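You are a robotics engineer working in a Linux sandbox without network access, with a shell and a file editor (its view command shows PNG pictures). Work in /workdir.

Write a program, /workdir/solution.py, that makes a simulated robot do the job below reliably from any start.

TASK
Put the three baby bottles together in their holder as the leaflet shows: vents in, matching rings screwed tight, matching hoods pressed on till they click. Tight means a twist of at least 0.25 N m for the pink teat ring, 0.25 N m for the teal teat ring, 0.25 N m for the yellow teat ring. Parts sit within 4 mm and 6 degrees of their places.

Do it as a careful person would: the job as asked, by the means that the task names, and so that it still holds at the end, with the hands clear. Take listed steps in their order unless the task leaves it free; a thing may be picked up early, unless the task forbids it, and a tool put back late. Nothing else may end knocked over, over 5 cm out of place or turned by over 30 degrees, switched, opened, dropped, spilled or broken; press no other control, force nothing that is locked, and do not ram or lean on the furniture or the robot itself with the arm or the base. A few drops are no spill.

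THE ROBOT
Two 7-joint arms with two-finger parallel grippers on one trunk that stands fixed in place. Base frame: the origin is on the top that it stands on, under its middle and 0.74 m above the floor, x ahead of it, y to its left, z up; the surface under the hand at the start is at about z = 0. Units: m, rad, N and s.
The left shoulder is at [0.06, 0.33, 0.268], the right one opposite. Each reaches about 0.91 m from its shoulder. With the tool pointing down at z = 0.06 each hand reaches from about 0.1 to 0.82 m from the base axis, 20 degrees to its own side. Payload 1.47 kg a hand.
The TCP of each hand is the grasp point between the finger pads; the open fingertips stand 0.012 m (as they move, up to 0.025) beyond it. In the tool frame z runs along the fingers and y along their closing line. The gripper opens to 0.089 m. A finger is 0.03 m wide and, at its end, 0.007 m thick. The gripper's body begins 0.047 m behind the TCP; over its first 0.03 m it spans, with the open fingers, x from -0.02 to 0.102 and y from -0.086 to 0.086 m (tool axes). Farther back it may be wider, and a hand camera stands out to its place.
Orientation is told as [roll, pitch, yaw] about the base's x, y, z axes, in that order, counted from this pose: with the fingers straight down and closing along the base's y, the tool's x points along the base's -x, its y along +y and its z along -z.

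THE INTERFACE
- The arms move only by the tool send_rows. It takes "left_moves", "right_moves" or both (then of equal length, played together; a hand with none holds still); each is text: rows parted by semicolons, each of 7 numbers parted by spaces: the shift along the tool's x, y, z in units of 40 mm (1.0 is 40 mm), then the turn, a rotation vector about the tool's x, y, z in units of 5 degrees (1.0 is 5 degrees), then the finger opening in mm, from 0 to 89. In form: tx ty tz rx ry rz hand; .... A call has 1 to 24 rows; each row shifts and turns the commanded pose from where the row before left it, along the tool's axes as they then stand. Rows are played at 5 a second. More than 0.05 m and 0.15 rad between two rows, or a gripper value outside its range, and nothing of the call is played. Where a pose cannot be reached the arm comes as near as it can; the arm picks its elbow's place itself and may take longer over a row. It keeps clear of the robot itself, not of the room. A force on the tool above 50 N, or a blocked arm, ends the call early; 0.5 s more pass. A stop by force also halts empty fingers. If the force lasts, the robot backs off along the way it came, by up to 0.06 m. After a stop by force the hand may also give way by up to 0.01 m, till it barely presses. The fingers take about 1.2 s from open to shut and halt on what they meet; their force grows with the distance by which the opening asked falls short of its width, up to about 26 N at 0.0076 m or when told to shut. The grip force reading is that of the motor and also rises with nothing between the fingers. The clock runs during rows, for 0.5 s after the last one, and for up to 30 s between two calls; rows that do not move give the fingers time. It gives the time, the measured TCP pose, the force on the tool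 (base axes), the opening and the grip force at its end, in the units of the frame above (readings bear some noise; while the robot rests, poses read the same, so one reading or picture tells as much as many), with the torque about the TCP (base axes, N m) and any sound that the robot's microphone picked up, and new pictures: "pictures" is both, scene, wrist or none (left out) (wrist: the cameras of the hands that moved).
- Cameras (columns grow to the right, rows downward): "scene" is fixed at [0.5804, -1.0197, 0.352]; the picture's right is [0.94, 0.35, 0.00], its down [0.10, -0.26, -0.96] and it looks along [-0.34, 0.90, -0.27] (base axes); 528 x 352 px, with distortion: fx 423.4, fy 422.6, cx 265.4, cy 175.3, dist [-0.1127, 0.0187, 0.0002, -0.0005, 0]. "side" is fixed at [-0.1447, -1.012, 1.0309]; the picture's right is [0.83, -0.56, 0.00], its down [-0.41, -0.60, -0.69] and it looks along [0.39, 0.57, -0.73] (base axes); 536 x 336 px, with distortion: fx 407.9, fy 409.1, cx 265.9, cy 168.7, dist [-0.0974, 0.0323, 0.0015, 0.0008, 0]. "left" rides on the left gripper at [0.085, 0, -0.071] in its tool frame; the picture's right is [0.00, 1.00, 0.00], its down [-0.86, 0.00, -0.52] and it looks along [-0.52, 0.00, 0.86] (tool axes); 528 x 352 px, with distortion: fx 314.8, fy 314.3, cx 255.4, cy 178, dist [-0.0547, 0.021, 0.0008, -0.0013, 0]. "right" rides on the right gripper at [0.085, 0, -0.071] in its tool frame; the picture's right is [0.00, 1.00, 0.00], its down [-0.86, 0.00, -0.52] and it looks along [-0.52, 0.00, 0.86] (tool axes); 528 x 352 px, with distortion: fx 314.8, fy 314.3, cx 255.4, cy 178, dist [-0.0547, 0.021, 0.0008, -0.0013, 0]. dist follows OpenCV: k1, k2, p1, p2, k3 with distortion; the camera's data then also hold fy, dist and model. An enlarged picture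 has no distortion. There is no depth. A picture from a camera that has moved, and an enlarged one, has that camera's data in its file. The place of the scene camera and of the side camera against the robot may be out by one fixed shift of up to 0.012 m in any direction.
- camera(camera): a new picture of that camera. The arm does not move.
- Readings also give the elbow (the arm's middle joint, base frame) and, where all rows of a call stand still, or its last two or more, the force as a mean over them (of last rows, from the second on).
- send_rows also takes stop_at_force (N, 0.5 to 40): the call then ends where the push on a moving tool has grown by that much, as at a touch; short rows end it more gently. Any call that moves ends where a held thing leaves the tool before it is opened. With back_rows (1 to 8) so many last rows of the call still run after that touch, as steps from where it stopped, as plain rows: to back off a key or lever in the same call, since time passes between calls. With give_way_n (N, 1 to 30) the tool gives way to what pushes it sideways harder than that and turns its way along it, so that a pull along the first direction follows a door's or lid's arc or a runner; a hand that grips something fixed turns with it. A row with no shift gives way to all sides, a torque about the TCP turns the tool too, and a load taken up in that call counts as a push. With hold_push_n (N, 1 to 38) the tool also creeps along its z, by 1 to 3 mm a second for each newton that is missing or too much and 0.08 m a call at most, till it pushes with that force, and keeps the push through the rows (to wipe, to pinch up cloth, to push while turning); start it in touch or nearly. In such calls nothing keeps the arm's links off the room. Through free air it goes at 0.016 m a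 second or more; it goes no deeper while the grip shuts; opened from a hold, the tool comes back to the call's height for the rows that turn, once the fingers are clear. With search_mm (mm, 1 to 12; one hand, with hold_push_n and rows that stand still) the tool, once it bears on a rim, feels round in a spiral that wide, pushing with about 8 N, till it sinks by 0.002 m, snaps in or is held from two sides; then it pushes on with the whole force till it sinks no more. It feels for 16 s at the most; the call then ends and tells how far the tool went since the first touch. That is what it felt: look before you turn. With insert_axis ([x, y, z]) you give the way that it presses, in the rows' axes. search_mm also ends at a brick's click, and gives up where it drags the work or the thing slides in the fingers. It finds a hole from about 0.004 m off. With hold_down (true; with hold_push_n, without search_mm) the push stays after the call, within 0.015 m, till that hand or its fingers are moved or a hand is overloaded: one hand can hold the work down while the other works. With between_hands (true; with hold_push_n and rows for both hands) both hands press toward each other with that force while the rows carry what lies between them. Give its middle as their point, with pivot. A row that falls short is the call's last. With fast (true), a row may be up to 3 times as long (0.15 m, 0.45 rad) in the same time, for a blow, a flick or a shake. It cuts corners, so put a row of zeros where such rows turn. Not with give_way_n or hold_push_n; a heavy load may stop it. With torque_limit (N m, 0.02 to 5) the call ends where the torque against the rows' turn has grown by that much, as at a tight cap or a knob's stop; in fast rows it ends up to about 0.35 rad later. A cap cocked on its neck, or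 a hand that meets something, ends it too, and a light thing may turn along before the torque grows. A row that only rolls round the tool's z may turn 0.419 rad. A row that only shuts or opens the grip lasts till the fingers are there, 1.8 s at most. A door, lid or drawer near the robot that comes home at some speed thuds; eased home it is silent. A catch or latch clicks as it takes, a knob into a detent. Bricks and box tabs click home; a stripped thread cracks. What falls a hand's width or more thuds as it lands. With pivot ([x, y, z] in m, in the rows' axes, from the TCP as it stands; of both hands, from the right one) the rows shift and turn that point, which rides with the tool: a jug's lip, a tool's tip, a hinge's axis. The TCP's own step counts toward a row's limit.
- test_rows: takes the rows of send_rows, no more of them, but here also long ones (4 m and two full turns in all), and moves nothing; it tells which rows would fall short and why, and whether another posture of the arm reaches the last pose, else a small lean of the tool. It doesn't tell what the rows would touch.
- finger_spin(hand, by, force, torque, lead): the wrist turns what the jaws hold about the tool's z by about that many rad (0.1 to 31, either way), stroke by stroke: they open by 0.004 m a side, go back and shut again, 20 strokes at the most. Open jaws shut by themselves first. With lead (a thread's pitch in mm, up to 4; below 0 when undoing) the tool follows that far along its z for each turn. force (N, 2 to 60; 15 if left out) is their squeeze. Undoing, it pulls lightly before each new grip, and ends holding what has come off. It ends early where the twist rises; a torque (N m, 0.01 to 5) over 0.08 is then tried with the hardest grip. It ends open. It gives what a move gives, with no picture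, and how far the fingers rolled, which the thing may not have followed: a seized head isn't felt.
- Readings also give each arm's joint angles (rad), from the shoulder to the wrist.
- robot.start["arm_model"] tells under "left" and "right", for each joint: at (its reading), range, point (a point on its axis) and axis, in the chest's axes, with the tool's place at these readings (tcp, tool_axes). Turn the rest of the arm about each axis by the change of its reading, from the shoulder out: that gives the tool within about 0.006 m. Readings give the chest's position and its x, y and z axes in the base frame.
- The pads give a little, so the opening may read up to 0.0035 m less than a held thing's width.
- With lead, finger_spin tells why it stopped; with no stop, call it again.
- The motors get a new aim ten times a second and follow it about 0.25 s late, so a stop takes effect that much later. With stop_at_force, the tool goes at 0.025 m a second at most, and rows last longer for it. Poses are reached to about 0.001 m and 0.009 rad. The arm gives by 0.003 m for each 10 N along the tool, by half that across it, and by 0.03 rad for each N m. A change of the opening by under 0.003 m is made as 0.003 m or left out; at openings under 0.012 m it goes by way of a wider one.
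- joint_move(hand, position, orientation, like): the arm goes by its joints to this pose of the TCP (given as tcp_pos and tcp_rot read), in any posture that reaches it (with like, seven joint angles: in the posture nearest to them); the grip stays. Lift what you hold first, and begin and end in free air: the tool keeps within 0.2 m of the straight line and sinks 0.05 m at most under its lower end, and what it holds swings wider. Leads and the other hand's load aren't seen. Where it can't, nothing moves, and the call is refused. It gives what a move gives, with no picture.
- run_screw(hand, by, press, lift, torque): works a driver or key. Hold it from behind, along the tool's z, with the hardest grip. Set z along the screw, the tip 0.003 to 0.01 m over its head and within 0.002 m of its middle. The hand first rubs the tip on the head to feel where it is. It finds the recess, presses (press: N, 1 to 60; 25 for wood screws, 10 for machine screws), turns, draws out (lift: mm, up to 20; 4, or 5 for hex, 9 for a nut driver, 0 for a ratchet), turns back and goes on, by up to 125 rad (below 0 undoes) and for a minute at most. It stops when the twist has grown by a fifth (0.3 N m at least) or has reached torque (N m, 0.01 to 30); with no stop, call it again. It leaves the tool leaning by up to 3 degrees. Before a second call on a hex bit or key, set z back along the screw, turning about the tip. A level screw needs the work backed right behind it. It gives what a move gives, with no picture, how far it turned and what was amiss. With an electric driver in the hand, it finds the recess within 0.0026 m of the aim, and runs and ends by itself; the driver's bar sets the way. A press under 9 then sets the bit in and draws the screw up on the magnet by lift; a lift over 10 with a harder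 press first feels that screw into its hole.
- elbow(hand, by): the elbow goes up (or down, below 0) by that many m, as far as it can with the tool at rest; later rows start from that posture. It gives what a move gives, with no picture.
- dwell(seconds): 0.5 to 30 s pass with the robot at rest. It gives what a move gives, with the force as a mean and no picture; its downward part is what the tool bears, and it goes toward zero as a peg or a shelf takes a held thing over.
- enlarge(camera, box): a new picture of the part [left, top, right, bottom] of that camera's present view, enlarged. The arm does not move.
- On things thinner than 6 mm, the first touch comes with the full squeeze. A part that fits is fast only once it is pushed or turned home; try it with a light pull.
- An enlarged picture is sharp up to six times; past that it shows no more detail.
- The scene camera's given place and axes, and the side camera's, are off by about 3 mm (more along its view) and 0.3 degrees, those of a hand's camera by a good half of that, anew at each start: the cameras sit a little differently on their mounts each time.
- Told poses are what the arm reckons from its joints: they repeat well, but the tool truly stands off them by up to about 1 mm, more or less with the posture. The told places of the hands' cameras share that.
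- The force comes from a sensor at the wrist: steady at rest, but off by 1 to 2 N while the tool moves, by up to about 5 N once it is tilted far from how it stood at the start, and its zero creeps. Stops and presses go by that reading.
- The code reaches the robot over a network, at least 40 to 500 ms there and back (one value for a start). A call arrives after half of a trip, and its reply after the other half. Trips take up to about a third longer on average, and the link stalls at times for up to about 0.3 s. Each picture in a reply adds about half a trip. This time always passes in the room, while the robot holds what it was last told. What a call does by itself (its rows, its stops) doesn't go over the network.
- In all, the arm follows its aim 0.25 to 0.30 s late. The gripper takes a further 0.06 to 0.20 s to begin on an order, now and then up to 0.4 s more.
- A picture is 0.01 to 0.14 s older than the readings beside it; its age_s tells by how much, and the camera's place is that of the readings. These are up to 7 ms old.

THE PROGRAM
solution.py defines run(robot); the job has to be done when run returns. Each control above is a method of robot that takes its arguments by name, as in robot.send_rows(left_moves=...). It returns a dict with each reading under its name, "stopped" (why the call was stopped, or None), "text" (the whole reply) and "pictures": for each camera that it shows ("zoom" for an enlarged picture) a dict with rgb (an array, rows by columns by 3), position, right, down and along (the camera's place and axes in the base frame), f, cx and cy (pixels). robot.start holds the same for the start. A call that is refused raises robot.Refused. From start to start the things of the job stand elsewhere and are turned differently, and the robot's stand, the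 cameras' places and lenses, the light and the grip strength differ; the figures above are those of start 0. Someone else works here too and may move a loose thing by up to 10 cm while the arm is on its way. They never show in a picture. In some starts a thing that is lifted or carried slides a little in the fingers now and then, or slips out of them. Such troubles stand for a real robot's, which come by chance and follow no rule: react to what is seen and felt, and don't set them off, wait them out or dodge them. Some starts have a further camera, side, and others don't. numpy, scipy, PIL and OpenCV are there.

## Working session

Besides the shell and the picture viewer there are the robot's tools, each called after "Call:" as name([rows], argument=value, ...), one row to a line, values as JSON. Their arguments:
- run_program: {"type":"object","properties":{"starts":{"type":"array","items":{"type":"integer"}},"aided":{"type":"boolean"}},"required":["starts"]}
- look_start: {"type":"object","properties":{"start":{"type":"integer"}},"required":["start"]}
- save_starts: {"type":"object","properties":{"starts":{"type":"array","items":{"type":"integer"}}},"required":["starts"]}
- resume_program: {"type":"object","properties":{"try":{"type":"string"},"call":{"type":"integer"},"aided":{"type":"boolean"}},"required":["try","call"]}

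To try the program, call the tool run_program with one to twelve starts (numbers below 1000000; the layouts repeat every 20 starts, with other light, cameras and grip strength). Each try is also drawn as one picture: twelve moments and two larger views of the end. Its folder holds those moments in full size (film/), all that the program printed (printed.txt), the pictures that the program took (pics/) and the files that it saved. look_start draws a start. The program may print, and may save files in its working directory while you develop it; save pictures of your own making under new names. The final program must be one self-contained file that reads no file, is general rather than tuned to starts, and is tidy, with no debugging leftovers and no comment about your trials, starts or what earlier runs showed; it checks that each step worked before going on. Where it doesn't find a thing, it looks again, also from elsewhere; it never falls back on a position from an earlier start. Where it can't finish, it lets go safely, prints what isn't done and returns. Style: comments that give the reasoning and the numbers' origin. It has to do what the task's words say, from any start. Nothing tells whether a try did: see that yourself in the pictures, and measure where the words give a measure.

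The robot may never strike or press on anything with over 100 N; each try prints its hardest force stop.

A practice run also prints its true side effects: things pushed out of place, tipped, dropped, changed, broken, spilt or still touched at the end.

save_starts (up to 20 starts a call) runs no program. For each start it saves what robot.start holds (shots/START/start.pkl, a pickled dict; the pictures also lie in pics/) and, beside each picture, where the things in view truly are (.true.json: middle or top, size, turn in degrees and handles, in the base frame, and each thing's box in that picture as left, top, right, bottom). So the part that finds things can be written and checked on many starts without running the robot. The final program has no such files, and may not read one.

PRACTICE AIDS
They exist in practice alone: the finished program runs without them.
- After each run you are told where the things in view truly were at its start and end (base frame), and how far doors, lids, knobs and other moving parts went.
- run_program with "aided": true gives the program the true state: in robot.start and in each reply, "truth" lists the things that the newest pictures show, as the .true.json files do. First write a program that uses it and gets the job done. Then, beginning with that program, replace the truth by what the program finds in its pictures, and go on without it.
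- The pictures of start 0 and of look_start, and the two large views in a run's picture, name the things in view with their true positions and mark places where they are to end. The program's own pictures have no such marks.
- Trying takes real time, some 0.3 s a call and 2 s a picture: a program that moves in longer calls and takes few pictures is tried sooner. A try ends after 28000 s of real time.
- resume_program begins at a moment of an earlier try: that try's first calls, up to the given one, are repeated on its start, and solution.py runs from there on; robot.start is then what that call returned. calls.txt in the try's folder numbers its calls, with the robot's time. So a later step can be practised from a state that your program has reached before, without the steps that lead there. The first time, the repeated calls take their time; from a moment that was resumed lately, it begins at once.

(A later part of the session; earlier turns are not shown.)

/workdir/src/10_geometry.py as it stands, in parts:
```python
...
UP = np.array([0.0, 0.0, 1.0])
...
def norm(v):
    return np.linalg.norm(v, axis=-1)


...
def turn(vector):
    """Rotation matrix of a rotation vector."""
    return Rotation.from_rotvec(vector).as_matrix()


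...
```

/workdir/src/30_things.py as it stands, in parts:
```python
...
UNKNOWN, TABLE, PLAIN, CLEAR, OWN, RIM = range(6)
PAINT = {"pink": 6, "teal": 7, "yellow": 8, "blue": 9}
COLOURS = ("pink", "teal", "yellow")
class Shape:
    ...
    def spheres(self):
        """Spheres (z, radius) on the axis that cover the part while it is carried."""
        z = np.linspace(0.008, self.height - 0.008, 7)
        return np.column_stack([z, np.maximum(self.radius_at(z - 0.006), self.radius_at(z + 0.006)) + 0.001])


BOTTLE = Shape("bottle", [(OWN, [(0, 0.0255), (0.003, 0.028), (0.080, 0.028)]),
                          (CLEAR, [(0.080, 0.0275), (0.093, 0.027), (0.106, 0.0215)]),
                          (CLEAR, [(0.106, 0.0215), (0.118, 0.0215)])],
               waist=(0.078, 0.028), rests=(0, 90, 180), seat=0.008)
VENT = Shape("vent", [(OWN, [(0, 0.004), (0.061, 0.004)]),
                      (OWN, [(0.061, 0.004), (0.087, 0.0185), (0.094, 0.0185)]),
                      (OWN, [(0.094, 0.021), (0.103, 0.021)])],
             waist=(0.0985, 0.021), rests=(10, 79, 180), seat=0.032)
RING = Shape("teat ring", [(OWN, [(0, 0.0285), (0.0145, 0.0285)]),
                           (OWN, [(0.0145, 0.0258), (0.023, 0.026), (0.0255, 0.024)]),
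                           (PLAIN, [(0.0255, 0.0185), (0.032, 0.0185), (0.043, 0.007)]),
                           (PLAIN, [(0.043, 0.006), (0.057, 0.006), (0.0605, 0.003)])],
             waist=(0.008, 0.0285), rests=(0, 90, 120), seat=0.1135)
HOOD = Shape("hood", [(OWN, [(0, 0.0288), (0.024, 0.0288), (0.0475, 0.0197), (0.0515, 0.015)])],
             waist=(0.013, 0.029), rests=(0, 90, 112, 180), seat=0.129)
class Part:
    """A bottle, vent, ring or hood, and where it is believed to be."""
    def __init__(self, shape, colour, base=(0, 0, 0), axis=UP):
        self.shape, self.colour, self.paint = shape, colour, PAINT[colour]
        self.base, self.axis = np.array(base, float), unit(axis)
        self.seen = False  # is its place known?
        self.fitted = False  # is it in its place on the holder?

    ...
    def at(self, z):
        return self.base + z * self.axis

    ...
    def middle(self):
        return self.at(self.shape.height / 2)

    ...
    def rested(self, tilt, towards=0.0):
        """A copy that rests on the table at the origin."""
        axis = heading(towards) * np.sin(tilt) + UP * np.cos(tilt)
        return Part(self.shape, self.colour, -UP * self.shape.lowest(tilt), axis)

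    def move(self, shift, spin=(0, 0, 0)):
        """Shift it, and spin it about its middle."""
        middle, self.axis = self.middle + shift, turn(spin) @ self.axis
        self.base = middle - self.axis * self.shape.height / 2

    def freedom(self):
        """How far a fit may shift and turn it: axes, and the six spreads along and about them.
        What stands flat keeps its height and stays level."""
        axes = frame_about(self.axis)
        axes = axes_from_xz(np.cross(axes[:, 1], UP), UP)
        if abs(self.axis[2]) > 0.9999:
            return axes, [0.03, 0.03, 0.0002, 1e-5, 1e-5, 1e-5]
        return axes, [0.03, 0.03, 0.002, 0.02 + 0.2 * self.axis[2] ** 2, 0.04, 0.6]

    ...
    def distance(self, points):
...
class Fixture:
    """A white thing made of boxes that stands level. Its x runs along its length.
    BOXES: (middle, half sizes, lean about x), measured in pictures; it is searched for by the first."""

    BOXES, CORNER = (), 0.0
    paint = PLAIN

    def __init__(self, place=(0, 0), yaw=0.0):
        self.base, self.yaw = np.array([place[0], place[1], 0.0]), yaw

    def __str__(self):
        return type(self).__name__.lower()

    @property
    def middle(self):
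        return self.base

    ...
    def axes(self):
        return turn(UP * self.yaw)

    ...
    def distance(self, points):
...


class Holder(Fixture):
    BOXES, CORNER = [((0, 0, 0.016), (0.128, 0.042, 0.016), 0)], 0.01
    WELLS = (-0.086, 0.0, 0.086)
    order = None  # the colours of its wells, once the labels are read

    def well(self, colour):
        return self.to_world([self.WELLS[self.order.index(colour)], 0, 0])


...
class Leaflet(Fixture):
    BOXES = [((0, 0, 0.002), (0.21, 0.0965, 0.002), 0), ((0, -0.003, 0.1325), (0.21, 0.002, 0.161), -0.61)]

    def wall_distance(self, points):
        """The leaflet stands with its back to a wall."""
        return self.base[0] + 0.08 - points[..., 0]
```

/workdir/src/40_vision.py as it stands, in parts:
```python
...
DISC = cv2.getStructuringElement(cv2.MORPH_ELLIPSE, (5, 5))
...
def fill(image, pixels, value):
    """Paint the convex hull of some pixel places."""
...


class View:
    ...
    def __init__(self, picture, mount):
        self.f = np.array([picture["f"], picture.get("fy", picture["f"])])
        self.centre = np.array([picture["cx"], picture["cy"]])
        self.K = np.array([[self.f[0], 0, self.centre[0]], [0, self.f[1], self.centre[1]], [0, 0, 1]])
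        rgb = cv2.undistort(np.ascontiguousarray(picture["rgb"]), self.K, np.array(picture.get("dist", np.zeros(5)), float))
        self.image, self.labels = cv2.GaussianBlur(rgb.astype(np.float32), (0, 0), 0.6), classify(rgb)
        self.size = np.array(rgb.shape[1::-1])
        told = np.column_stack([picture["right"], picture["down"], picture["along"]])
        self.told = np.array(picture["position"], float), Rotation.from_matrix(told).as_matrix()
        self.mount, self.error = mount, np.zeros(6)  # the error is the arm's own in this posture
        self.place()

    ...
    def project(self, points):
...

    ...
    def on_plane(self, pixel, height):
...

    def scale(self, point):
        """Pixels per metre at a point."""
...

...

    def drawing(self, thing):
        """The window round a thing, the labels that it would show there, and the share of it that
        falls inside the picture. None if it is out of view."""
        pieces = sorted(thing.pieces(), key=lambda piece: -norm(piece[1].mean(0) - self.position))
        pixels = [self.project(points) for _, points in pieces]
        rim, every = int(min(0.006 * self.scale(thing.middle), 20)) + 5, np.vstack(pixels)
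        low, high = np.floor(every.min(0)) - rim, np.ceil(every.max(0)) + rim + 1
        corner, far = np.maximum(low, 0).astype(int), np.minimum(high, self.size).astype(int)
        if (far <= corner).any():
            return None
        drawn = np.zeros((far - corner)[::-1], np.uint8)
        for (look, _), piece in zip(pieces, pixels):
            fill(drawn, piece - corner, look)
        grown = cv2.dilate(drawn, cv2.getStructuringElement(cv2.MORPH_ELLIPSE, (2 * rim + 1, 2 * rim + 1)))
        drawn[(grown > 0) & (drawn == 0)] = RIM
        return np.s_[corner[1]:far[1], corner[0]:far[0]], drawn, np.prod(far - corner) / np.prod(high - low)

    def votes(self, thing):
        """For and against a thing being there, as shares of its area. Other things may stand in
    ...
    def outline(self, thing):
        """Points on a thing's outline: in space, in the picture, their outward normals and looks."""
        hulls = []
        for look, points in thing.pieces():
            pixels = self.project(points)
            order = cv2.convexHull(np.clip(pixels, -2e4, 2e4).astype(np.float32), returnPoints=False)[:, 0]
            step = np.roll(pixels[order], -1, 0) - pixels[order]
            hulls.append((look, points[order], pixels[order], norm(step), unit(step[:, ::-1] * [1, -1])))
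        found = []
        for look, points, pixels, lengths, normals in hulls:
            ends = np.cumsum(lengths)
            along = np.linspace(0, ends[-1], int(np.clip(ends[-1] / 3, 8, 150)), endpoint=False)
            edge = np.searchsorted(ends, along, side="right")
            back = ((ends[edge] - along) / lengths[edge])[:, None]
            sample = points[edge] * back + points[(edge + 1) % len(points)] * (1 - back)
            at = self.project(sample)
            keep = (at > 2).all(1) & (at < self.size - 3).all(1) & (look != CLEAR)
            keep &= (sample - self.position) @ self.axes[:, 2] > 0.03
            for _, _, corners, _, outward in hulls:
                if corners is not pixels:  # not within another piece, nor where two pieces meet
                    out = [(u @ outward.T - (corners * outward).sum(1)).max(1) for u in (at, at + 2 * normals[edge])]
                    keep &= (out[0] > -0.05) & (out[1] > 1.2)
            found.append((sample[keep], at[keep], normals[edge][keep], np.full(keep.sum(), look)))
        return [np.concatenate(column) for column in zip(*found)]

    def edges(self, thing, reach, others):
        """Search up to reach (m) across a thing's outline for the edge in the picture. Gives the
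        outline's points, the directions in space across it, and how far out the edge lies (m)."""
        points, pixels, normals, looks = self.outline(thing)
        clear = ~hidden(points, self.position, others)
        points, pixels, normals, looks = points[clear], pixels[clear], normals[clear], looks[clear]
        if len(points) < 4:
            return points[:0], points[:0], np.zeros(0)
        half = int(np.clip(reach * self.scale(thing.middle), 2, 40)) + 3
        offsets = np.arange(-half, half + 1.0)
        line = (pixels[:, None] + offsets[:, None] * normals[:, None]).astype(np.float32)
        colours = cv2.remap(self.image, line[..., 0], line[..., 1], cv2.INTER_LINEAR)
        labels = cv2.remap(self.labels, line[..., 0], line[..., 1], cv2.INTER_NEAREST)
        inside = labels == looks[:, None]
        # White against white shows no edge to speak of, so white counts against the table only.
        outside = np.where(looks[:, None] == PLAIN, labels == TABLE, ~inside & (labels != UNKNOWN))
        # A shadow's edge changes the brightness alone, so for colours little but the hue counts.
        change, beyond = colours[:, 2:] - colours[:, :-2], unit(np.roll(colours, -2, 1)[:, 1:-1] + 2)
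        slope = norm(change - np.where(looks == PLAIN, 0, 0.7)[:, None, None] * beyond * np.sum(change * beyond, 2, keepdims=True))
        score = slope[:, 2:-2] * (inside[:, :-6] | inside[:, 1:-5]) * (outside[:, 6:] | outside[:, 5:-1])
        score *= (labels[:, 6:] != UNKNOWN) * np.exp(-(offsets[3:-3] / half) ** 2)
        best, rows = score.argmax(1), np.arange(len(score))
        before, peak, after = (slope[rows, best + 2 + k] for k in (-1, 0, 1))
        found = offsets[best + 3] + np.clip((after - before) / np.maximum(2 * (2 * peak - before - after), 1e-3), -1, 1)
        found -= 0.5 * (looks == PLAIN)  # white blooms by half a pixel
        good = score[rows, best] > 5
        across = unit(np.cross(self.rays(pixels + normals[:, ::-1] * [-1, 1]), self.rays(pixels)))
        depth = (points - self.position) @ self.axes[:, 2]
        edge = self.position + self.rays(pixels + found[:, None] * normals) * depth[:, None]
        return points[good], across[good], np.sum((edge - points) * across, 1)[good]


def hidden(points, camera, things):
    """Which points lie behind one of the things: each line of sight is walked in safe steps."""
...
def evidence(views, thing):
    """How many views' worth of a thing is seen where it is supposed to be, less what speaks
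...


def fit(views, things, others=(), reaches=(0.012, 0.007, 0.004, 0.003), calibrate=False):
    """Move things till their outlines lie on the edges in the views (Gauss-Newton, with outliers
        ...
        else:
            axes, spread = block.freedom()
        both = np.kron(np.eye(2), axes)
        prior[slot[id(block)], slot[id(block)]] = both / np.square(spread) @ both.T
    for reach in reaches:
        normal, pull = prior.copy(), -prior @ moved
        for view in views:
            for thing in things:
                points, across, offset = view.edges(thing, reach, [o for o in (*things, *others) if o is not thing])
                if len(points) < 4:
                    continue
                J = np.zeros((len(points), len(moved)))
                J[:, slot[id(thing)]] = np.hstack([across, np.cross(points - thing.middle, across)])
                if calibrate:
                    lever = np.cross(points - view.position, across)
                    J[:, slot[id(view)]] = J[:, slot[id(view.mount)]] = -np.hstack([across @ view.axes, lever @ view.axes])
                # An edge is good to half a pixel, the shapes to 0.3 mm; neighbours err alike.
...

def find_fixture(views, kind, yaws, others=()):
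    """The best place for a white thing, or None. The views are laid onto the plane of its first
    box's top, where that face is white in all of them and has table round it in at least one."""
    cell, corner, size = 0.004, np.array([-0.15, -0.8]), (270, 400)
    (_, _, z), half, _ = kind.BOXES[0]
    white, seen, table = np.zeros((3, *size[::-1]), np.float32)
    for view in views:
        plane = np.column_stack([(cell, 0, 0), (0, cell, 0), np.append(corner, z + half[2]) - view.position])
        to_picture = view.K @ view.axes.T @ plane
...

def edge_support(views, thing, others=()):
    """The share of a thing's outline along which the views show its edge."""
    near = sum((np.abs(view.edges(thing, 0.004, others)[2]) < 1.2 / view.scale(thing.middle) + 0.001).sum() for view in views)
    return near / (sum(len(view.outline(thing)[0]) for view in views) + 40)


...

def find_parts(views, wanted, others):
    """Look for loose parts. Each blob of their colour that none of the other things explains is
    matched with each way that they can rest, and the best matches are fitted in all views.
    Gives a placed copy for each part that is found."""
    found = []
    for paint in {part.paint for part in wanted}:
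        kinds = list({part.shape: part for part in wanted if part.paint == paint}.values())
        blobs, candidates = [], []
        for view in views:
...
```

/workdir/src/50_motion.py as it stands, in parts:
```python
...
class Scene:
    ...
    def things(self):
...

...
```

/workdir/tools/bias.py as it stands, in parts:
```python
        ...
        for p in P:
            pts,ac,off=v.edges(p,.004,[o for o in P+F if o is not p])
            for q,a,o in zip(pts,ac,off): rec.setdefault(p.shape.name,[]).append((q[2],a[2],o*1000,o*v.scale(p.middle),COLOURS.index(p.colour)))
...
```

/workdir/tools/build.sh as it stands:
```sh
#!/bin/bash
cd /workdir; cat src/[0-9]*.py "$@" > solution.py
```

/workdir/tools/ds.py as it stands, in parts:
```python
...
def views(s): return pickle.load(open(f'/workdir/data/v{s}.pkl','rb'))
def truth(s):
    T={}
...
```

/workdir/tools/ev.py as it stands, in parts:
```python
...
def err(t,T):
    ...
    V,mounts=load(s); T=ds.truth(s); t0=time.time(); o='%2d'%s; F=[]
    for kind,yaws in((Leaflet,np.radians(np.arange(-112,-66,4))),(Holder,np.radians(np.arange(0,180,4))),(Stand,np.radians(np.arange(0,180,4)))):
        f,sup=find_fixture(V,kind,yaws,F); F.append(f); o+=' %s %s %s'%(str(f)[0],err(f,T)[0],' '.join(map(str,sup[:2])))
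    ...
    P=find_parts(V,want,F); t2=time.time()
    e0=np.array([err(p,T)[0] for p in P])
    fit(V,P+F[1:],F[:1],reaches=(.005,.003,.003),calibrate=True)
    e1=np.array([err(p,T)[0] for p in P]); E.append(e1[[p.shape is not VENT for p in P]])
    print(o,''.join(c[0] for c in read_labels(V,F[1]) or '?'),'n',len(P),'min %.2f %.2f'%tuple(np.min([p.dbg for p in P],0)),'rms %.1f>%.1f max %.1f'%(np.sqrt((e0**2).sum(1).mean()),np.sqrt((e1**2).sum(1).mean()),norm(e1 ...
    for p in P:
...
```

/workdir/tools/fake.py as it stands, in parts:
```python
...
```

View /workdir/out/ev8.png

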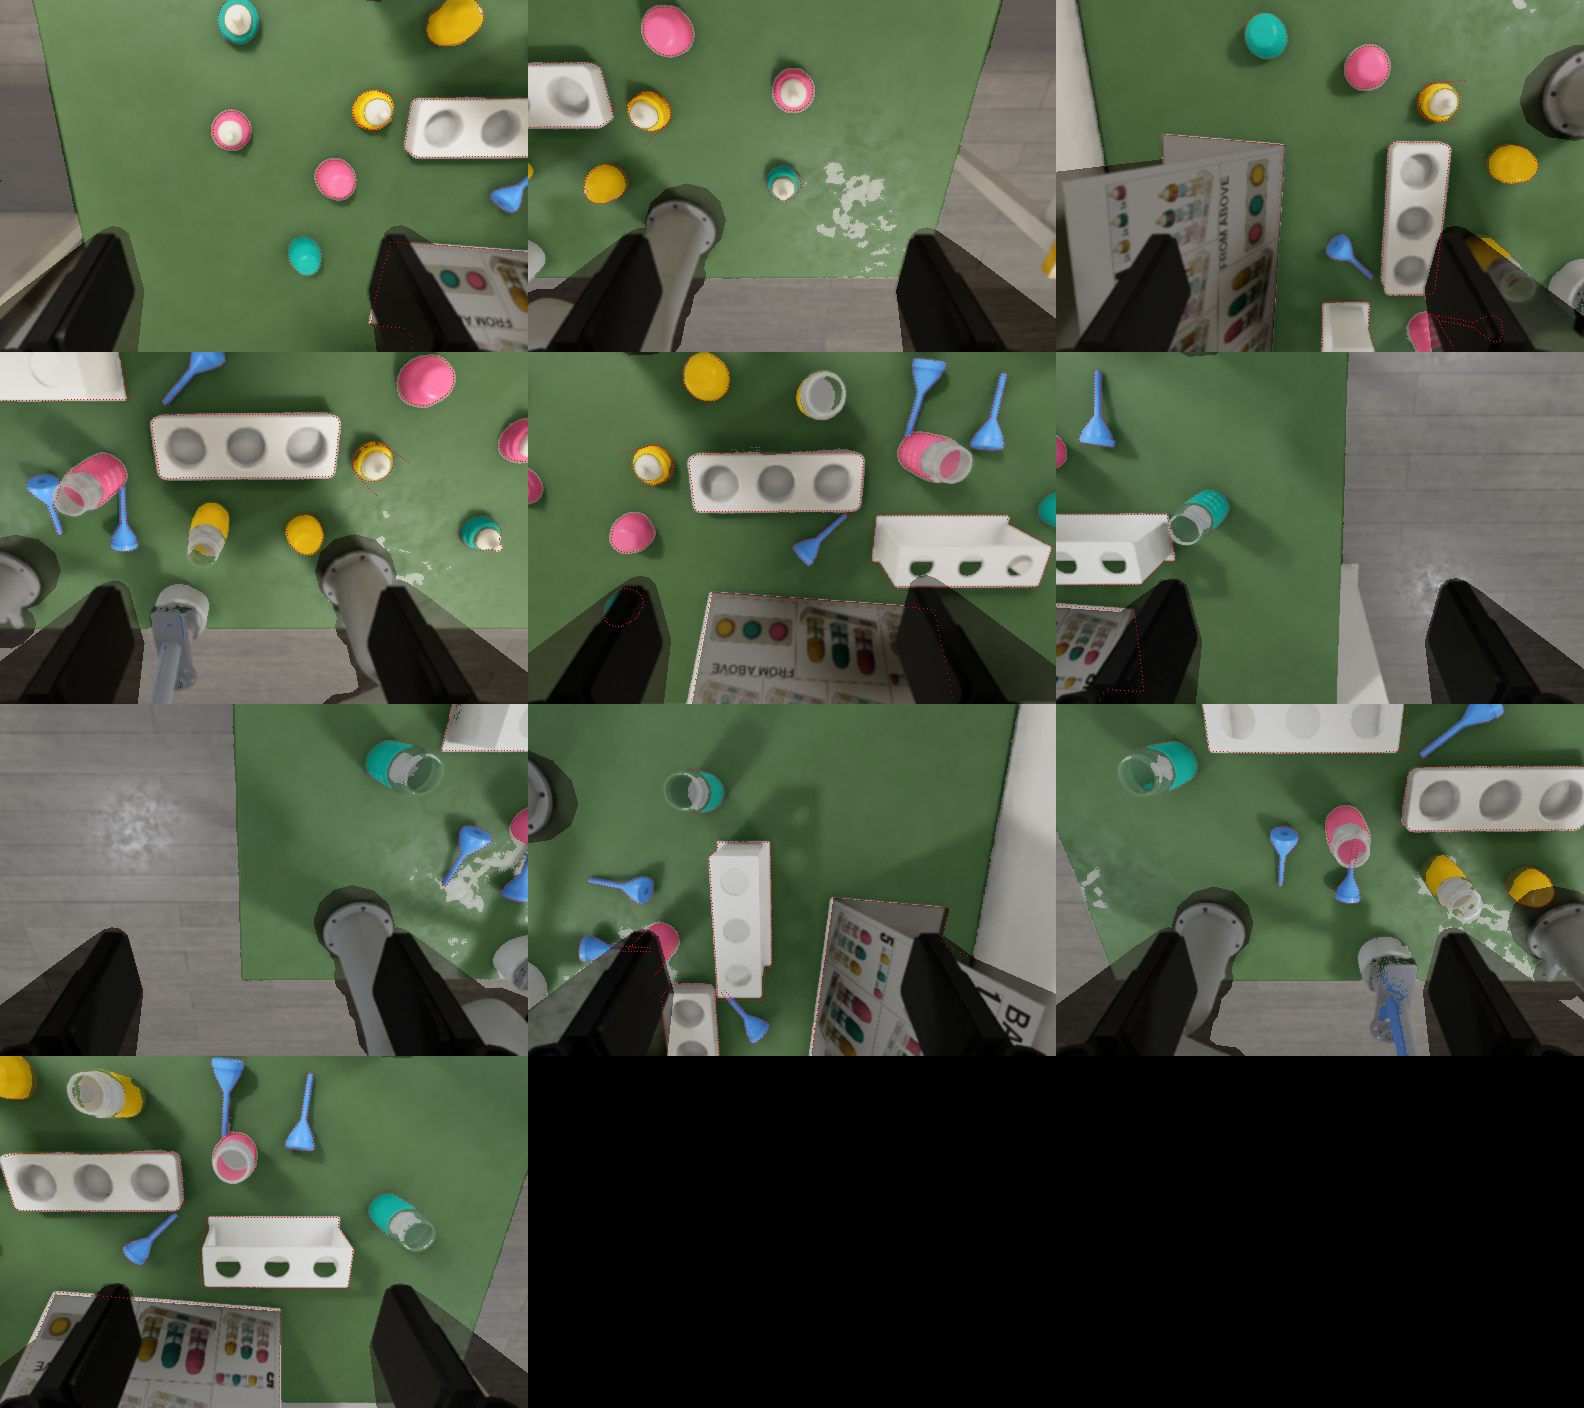

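View /workdir/out/ev1.png

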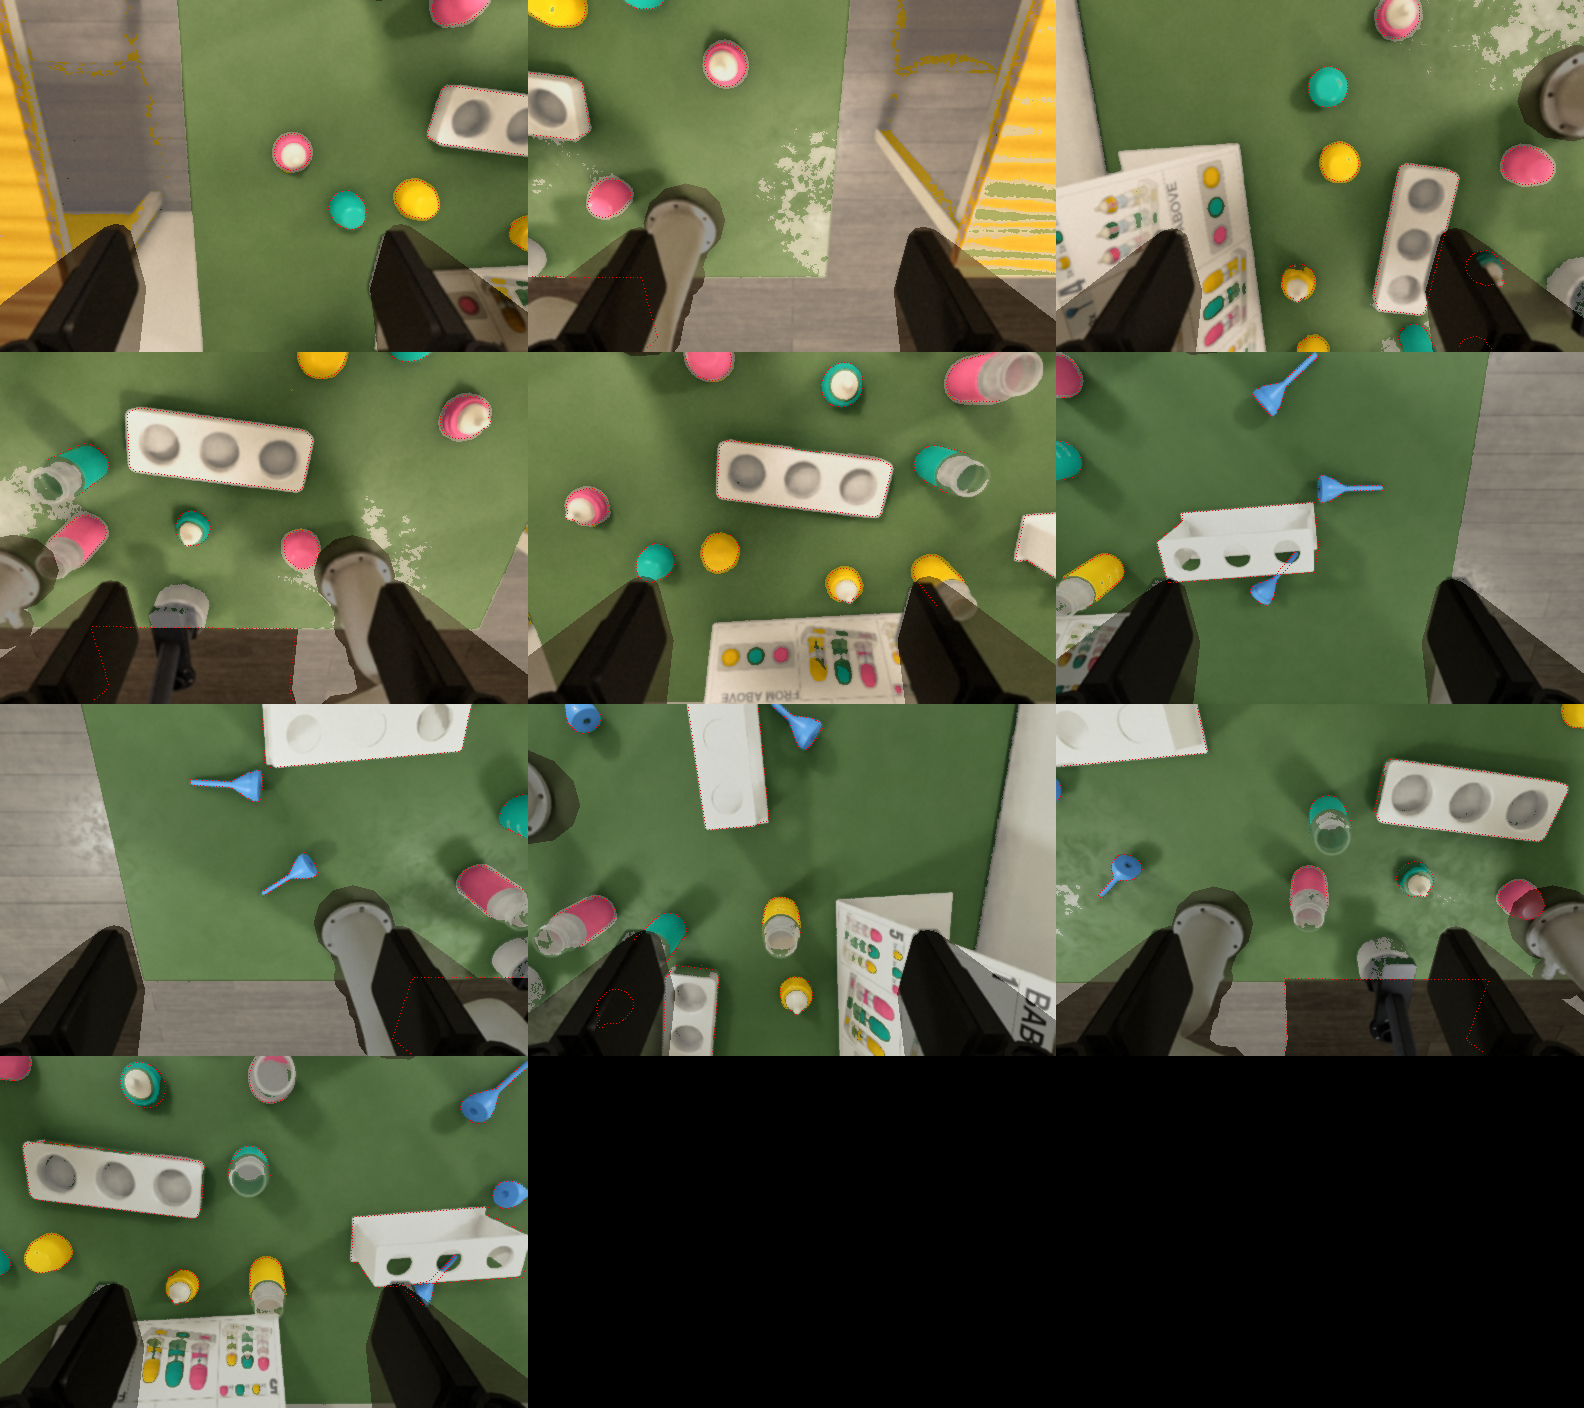

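```bash
cd /workdir
python3 - <<'EOF'
s=open('src/40_vision.py').read()
a=s.index("    def drawing(self, thing):"); b=s.index("        pixels = [self.project(points) for _, points in pieces]")
s=s[:a]+'''    def far_first(self, thing):
        return sorted(thing.pieces(), key=lambda piece: -norm(piece[1].mean(0) - self.position))

    def drawing(self, thing):
        """The window round a thing, the labels that it would show there, and the share of it that
        falls inside the picture. None if it is out of view."""
        pieces = self.far_first(thing)
'''+s[b:]
s=s.replace('''        for look, points in thing.pieces():
            pixels = self.project(points)
            order''','''        for look, points in self.far_first(thing):
            pixels = self.project(points)
            order''')
s=s.replace("        for look, points, pixels, lengths, normals in hulls:\n","        for i, (look, points, pixels, lengths, normals) in enumerate(hulls):\n")
s=s.replace('''            for _, _, corners, _, outward in hulls:
                if corners is not pixels:  # not within another piece, nor where two pieces meet
''','''            for k, (its_look, _, corners, _, outward) in enumerate(hulls):
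                if k > i or (k < i and its_look == look):  # no edge shows behind a piece or on a like one
''')
s=s.replace('''        # White against white shows no edge to speak of, so white counts against the table only.
        outside = np.where(looks[:, None] == PLAIN, labels == TABLE, ~inside & (labels != UNKNOWN))
''','''        outside = ~inside & (labels != UNKNOWN)
''')
a=s.index("def find_fixture("); b=s.index("def edge_support(")
s=s[:a]+'''def find_fixture(views, kind, others=()):
    """A white thing of that kind in its place, or None. The views are laid onto the plane of its
    first box's top, where that face is white in all of them and has table round it in at least one."""
    cell, corner, size = 0.004, np.array([-0.15, -0.8]), (270, 400)
    (_, _, z), half, _ = kind.BOXES[0]
    white, seen, table = np.zeros((3, *size[::-1]), np.float32)
    cols, rows = np.arange(size[0]), np.arange(size[1])[:, None]
    for view in views:
        plane = np.column_stack([(cell, 0, 0), (0, cell, 0), np.append(corner, z + half[2]) - view.position])
        H = view.K @ view.axes.T @ plane
        labels = cv2.warpPerspective(view.labels, H, size, flags=cv2.INTER_NEAREST | cv2.WARP_INVERSE_MAP)
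        labels[cols * H[2, 0] + rows * H[2, 1] < -H[2, 2]] = UNKNOWN  # behind the camera
        white += (labels == PLAIN) - 2.0 * (labels == TABLE)
        seen += labels != UNKNOWN
        table = np.maximum(table, labels == TABLE)
    white /= np.maximum(seen, 1)
    grid = np.stack(np.meshgrid(*[np.arange(-62, 63) * cell] * 2), -1)
    scores, yaws = [], np.radians(np.arange(*kind.YAWS, 4))
    for yaw in yaws:
        out = (np.abs(grid @ turn(UP * yaw)[:2, :2]) - half[:2]).max(-1)
        face, strip = np.float32(out < 0), np.float32((out > 0.002) & (out < 0.016))
        scores.append(cv2.filter2D(white, -1, face / face.sum()) + cv2.filter2D(table, -1, strip / strip.sum()))
    scores, best, support = np.array(scores), None, kind.SUPPORT
    scores[:, :, corner[0] + cell * cols < kind.NEAREST] = -9
    for _ in range(6):
        k, row, col = np.unravel_index(scores.argmax(), scores.shape)
        scores[:, max(row - 12, 0):row + 13, max(col - 12, 0):col + 13] = -9
        guess = kind(corner + cell * np.array([col, row]), yaws[k])
        if all(norm(guess.base - o.base) > 0.07 for o in others if isinstance(o, Fixture)):
            fit(views, [guess], others)
            if edge_support(views, guess, others) > support:
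                best, support = guess, edge_support(views, guess, others)
    return best


'''+s[b:]
s=s.replace('''    """The share of a thing's outline along which the views show its edge."""
    near = sum((np.abs(view.edges(thing, 0.004, others)[2]) < 1.2 / view.scale(thing.middle) + 0.001).sum() for view in views)
    return near / (sum(len(view.outline(thing)[0]) for view in views) + 40)
''','''    """The share of a thing's unhidden outline along which the views show its edge."""
    near, looked = 0, 20
    for view in views:
        offsets, count = view.edges(thing, 0.004, others)[2:]
        near, looked = near + np.sum(np.abs(offsets) < 1.2 / view.scale(thing.middle) + 0.001), looked + count
    return near / looked
''')
s=s.replace('''outline's points, the directions in space across it, and how far out the edge lies (m)."""''','''outline's points where there is one, the directions in space across it, how far out the
        edge lies (m), and at how many points it could be looked for."""''')
s=s.replace("return points[:0], points[:0], np.zeros(0)\n","return points[:0], points[:0], np.zeros(0), 0\n")
s=s.replace("return points[good], across[good], np.sum((edge - points) * across, 1)[good]","return points[good], across[good], np.sum((edge - points) * across, 1)[good], np.sum(labels[:, half + 3] != UNKNOWN)")
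s=s.replace("points, across, offset = view.edges(thing, reach, [o for o in (*things, *others) if o is not thing])","points, across, offset, _ = view.edges(thing, reach, (*things, *others))")
s=s.replace("clear = ~hidden(points, self.position, others)","clear = ~hidden(points, self.position, [o for o in others if o is not thing])")
a=s.index("def find_parts(")
s=s[:a]+'''def strays(view, paint, things):
    """The blobs of a colour that none of the things accounts for: (area, pixel of the middle)."""
    left = np.uint8((view.labels == paint) & ~view.backdrop)
    for drawing in (view.drawing(thing) for thing in things if paint in thing.paints):
        if drawing:
            left[drawing[0]][drawing[1] > 0] = 0
    _, _, stats, centres = cv2.connectedComponentsWithStats(left)
    for pixels, centre in zip(stats[1:, cv2.CC_STAT_AREA], centres[1:]):
        spot = view.on_plane(centre, 0.025)
        area = pixels / view.scale(spot) ** 2
        if 2.5e-4 < area < 0.02 and norm(spot[:2]) < 1.0:  # from a quarter of a vent to four bottles
            yield area, centre


def find_parts(views, wanted, others, resting=True):
    """Look for loose parts and put them where they are seen. Each stray blob of their colour is
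    matched with each way that they can lie, and the best matches are fitted in all views."""
    for paint in sorted({part.paint for part in wanted}):
        missing, candidates = [part for part in wanted if part.paint == paint], []
        kinds = list({part.shape: part for part in missing}.values())
        blobs = [(area, view, centre) for view in views for area, centre in strays(view, paint, others)]
        for _, view, centre in sorted(blobs, key=lambda blob: -blob[0])[:30 if resting else 4]:
            explained = [guess for _, sure, guess in candidates if sure > 0.85]
            if all(norm(centre - c) > 6 for _, c in strays(view, paint, others + explained)):
                continue
            guesses = sorted(blob_guesses(view, centre, kinds, resting), key=lambda g: -np.subtract(*view.votes(g)))
            best = sorted(guesses[:8 if resting else 120], key=lambda g: -evidence(views, g)[0])[:2 if resting else 5]
            for guess in best + [g for g in guesses if g.tilt == 0 and resting and g not in best]:
                fit(views, [guess], others)
                amount, sure = evidence(views, guess)
                candidates.append((amount * (0.3 + edge_support(views, guess, others)), sure, guess))
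        for amount, sure, guess in sorted(candidates, key=lambda candidate: -candidate[0]):
            part = next((part for part in missing if part.shape is guess.shape), None)
            core = np.array([guess.at(z) for z, _ in guess.shape.spheres()])
            apart = all(thing.distance(core).min() > -0.002 for thing in others if resting or not thing.hollow)
            if part and amount > 0.4 and sure > 0.55 and apart:
                part.put(guess)
                missing.remove(part)
                others = others + [part]


def blob_guesses(view, centre, kinds, resting):
    """Poses of each kind of part, placed so that its colour's middle shows at a pixel: either as
    it can rest on the table, or at any tilt and height, as it might lie on other things."""
    for kind in kinds:
        for tilt in kind.shape.rests if resting else np.linspace(0, np.pi, 7):
            for towards in np.arange(0, 2 * np.pi, 7 if np.sin(tilt) < 0.3 else np.pi / 8 if resting else np.pi / 6):
                for height in (0,) if resting else (0.005, 0.032, 0.07, 0.12):
                    guess = kind.rested(tilt, towards)
                    guess.move(view.on_plane(centre, guess.middle[2] + height) - guess.middle)
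                    guess.resting, drawing, z = resting, view.drawing(guess), guess.middle[2]
                    rows, cols = np.nonzero(drawing[1] == guess.paint) if drawing else ((), ())
                    if len(rows):
                        drawn = [cols.mean() + drawing[0][1].start, rows.mean() + drawing[0][0].start]
                        guess.move(view.on_plane(centre, z) - view.on_plane(drawn, z))
                        yield guess
'''
s=s.replace('''        self.size = np.array(rgb.shape[1::-1])
''','''        self.size = np.array(rgb.shape[1::-1])
        self.backdrop = np.zeros(self.labels.shape, bool)  # where colours are not those of parts
''')
open('src/40_vision.py','w').write(s)

s=open('src/30_things.py').read()
s=s.replace('''        self.seen = False  # is its place known?
''','''        self.paints, self.hollow = [self.paint], shape is BOTTLE
        self.seen = False  # is its place known?
        self.resting = True  # does it rest on something level, in one of its usual ways?
''')
s=s.replace('''    def move(self, shift, spin=(0, 0, 0)):
        """Shift it, and spin''','''    def put(self, like):
        self.base, self.axis, self.resting, self.seen = like.base.copy(), like.axis.copy(), like.resting, True

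    def move(self, shift, spin=(0, 0, 0)):
        """Shift it, and spin''')
s=s.replace('''        if abs(self.axis[2]) > 0.9999:
''','''        if not self.resting:
            return axes, [0.02, 0.02, 0.02, 0.3, 0.3, 0.3]
        if abs(self.axis[2]) > 0.9999:
''')
s=s.replace('''    BOXES, CORNER = (), 0.0
    paint = PLAIN
''','''    BOXES, CORNER = (), 0.0
    YAWS, NEAREST = (0, 180), 0.05  # it is searched for at these turns (degrees), from this x on
    SUPPORT = 0.5  # the share of its outline that has to show; a likeness elsewhere has less
    paint, paints, hollow = PLAIN, (), True
''')
s=s.replace('''    order = None  # the colours''','''    paints = [PAINT[colour] for colour in COLOURS]  # on its labels
    order = None  # the colours''')
s=s.replace('''0.161), -0.61)]
''','''0.161), -0.61)]
    YAWS, NEAREST, SUPPORT = (-120, -58), 0.4, 0.3  # it faces the robot; its back is against a white wall
''')
open('src/30_things.py','w').write(s)

s=open('tools/ev.py').read()
a=s.index("    for kind,yaws in(("); b=s.index("    e0=np.array")
s=s[:a]+'''    for kind in(Leaflet,Holder,Stand):
        f=find_fixture(V,kind,F); F.append(f); o+=' %s %s %.2f'%(str(f)[0],err(f,T)[0],edge_support(V,f,F))
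    t1=time.time()
    for v in V:
        m=np.zeros(v.labels.shape,np.uint8)
        for _,P in F[0].pieces(): fill(m,v.project(P),1)
        v.backdrop=cv2.dilate(m,DISC)>0
    want=[Part(sh,c) for c in COLOURS for sh in(BOTTLE,RING,HOOD)]+[Part(VENT,'blue') for _ in range(3)]
    find_parts(V,want,F); P=[p for p in want if p.seen]; t2=time.time()
    for p in P: p.dbg=(*evidence(V,p),edge_support(V,p,P+F))
    if len(P)<12: print('    missing',[str(p) for p in want if not p.seen])
'''+s[b:]
s=s.replace("'min %.2f %.2f'","'min %.2f %.2f %.2f'")
open('tools/ev.py','w').write(s)
s=open('tools/bias.py').read().replace("pts,ac,off=","pts,ac,off,_="); open('tools/bias.py','w').write(s)
EOF
cat > tools/evall.sh <<'EOF'
cd /workdir; export OMP_NUM_THREADS=1 OPENBLAS_NUM_THREADS=1; tools/build.sh; (python3 tools/$1 0 1 2 3 4 5 6 7 8 9 > /tmp/a.txt 2>&1 & python3 tools/$1 10 11 12 13 14 15 16 17 18 19 > /tmp/b.txt 2>&1; wait); cat /tmp/a.txt /tmp/b.txt
EOF
bash tools/evall.sh ev.py
```

```text
 0 l [ 2.5 -0.8  0.2] 0.85 h [0.3 0.  0.3] 0.91 s [ 1.1  0.1 -0.7] 0.85 ? n 12 min 1.45 0.78 0.66 rms 1.1>0.9 max 1.3 t 2 6 1
 1 l [ 1.9 -0.3  0.6] 0.72 h [ 1.8 -0.8  0.1] 0.78 s [-2.3  3.4  0.1] 0.61 ? n 12 min 1.41 0.60 0.53 rms 3.3>1.7 max 3.3 t 1 9 1
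 2 l [-0.  -0.2  0.5] 0.81 h [ 0.1 -0.2 -0.3] 0.74 s [-3.4 -5.   0.7] 0.63 ytp n 12 min 1.62 0.64 0.45 rms 2.5>1.2 max 1.9 t 1 8 1
 3 l [ 3.1 -1.7 -0.2] 0.87 h [ 0.  -0.5 -0.4] 0.90 s [ 1.  -1.9 -0.2] 0.82 ? n 12 min 1.75 0.83 0.64 rms 1.1>0.9 max 1.4 t 1 3 1
 4 l [ 4.  -0.4 -0.7] 0.81 h [0.2 0.3 0.4] 0.71 s [-0.2 -0.1 -0.1] 0.78 ? n 12 min 1.21 0.67 0.47 rms 2.9>1.3 max 2.2 t 2 5 1
 5 l [ 2.4 -0.  -0.2] 0.68 h [0.4 0.8 0.3] 0.92 s [-0.7 -1.   0.1] 0.74 ? n 12 min 1.52 0.90 0.46 rms 2.6>1.4 max 2.4 t 2 3 1
 6 l [ 0.8 -1.  -0.2] 0.82 h [ 0.2  1.3 -0.4] 0.57 s [ 0.3  1.  -0.7] 0.63 ? n 12 min 1.11 0.66 0.45 rms 3.6>1.2 max 2.0 t 1 7 1
Traceback (most recent call last):
  File "/workdir/tools/ev.py", line 36, in <module>
    f=find_fixture(V,kind,F); F.append(f); o+=' %s %s %.2f'%(str(f)[0],err(f,T)[0],edge_support(V,f,F))
                                                                       ~~~^^^^^
  File "/workdir/tools/ev.py", line 27, in err
    nm={'holder':'bottle holder','stand':'vent stand','leaflet':'leaflet'}.get(str(t)) or ('vent tube' if t.shape is VENT else str(t).replace('hood','bottle hood'))
                                                                                                          ^^^^^^^
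AttributeError: 'NoneType' object has no attribute 'shape'
10 l [ 0.7 -0.8 -0.7] 0.83 h [ 0.5 -1.   0.1] 0.82 s [ 0.2 -1.   0.5] 0.76 ? n 12 min 1.30 0.84 0.50 rms 2.9>1.5 max 2.4 t 2 5 1
11 l [4.5 1.6 0.5] 0.82 h [1.4 2.  0.4] 0.76 s [0.1 0.9 0.1] 0.84 ? n 12 min 1.50 0.66 0.57 rms 2.5>1.3 max 2.3 t 1 6 1
12 l [1.3 0.2 0.8] 0.74 h [ 0.4 -1.   0.5] 0.70 s [-0.2 -0.5 -0.2] 0.75 pty n 12 min 1.56 0.63 0.51 rms 3.3>1.6 max 2.9 t 2 8 1
13 l [-0.2  1.6 -0.2] 0.53 h [-1.1  0.4 -0.7] 0.67 s [-1.6 -0.9 -0.6] 0.73 ? n 12 min 1.86 0.74 0.51 rms 2.4>1.3 max 1.9 t 1 5 1
14 l [ 3.7 -1.   0.5] 0.79 h [-0.4 -1.6  0. ] 0.87 s [-0.5  0.8 -0. ] 0.89 ? n 12 min 1.79 0.73 0.64 rms 1.4>1.0 max 1.6 t 1 6 1
15 l [-0.4  0.2  0.4] 0.84 h [-0.5  0.3 -0.3] 0.90 s [-0.6  1.4 -0.8] 0.83 pty n 12 min 1.92 0.86 0.63 rms 1.9>1.4 max 2.3 t 2 4 1
16 l [ 1.3 -4.1  0.3] 0.72 h [ 0.3 -0.2 -0.3] 0.81 s [-2.  -1.6  0.3] 0.69 ? n 12 min 1.34 0.70 0.50 rms 2.6>1.5 max 2.1 t 1 5 1
17 l [ 2.  -1.8  0.8] 0.81 h [-0.1 -1.2  0. ] 0.88 s [-0.5 -0.   0. ] 0.83 ? n 12 min 1.48 0.81 0.60 rms 1.3>1.1 max 1.8 t 1 6 1
18 l [ 2.4 -1.2  0.3] 0.87 h [ 1.8 -1.   0.3] 0.86 s [-0.3 -0.3  1.1] 0.61 pty n 12 min 1.92 0.82 0.38 rms 2.1>1.2 max 1.7 t 1 6 1
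19 l [ 4.1  0.9 -0.1] 0.84 h [ 1.4 -0.4 -0.2] 0.88 s [ 0.6  0.9 -0.7] 0.79 ? n 12 min 2.90 0.80 0.61 rms 3.0>2.0 max 3.0 t 1 5 1
mean [-0.18, -0.3, -0.35] sd [1.02, 0.68, 0.3]
```

```bash
cd /workdir && sed -i 's/SUPPORT = 0.5  #/SUPPORT = 0.3  #/' src/30_things.py && sed -i 's/reaches=(.005,.003,.003),calibrate/reaches=(.008,.006,.005,.004,.003,.003,.003),calibrate/' tools/ev.py && tools/build.sh && python3 tools/ev.py 7 8 9 19 1 12
```

```text
 7 l [ 2.7 -1.8  0.5] 0.74 h [-0.3 -1.7 -2.6] 0.47 s [ 0.7 -3.6 -0.5] 0.63 ytp n 12 min 1.07 0.78 0.48 rms 3.3>1.6 max 3.4 t 2 9 1
 8 l [ 5.2  0.  -0.2] 0.47 h [1.  0.7 0.7] 0.73 s [ 0.9 -2.5  0.9] 0.59 ? n 12 min 1.45 0.77 0.42 rms 2.6>1.3 max 2.0 t 2 5 2
 9 l [1.9 0.9 0.2] 0.85 h [ 1.4  0.4 -1. ] 0.71 s [ 0.3  2.1 -0.3] 0.80 ? n 12 min 1.98 0.73 0.41 rms 3.4>1.3 max 2.0 t 2 8 2
19 l [ 4.1  0.9 -0.1] 0.84 h [ 1.4 -0.4 -0.2] 0.88 s [ 0.6  0.9 -0.7] 0.79 ? n 12 min 2.90 0.80 0.61 rms 3.0>2.0 max 3.0 t 1 5 2
 1 l [ 1.9 -0.3  0.6] 0.72 h [ 1.8 -0.8  0.1] 0.78 s [-2.3  3.4  0.1] 0.61 ? n 12 min 1.41 0.60 0.53 rms 3.3>1.6 max 3.1 t 1 9 1
12 l [1.3 0.2 0.8] 0.74 h [ 0.4 -1.   0.5] 0.70 s [-0.2 -0.5 -0.2] 0.75 pty n 12 min 1.56 0.63 0.51 rms 3.3>1.4 max 2.1 t 2 8 2
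mean [0.56, -0.22, -0.37] sd [0.94, 0.73, 0.3]
```

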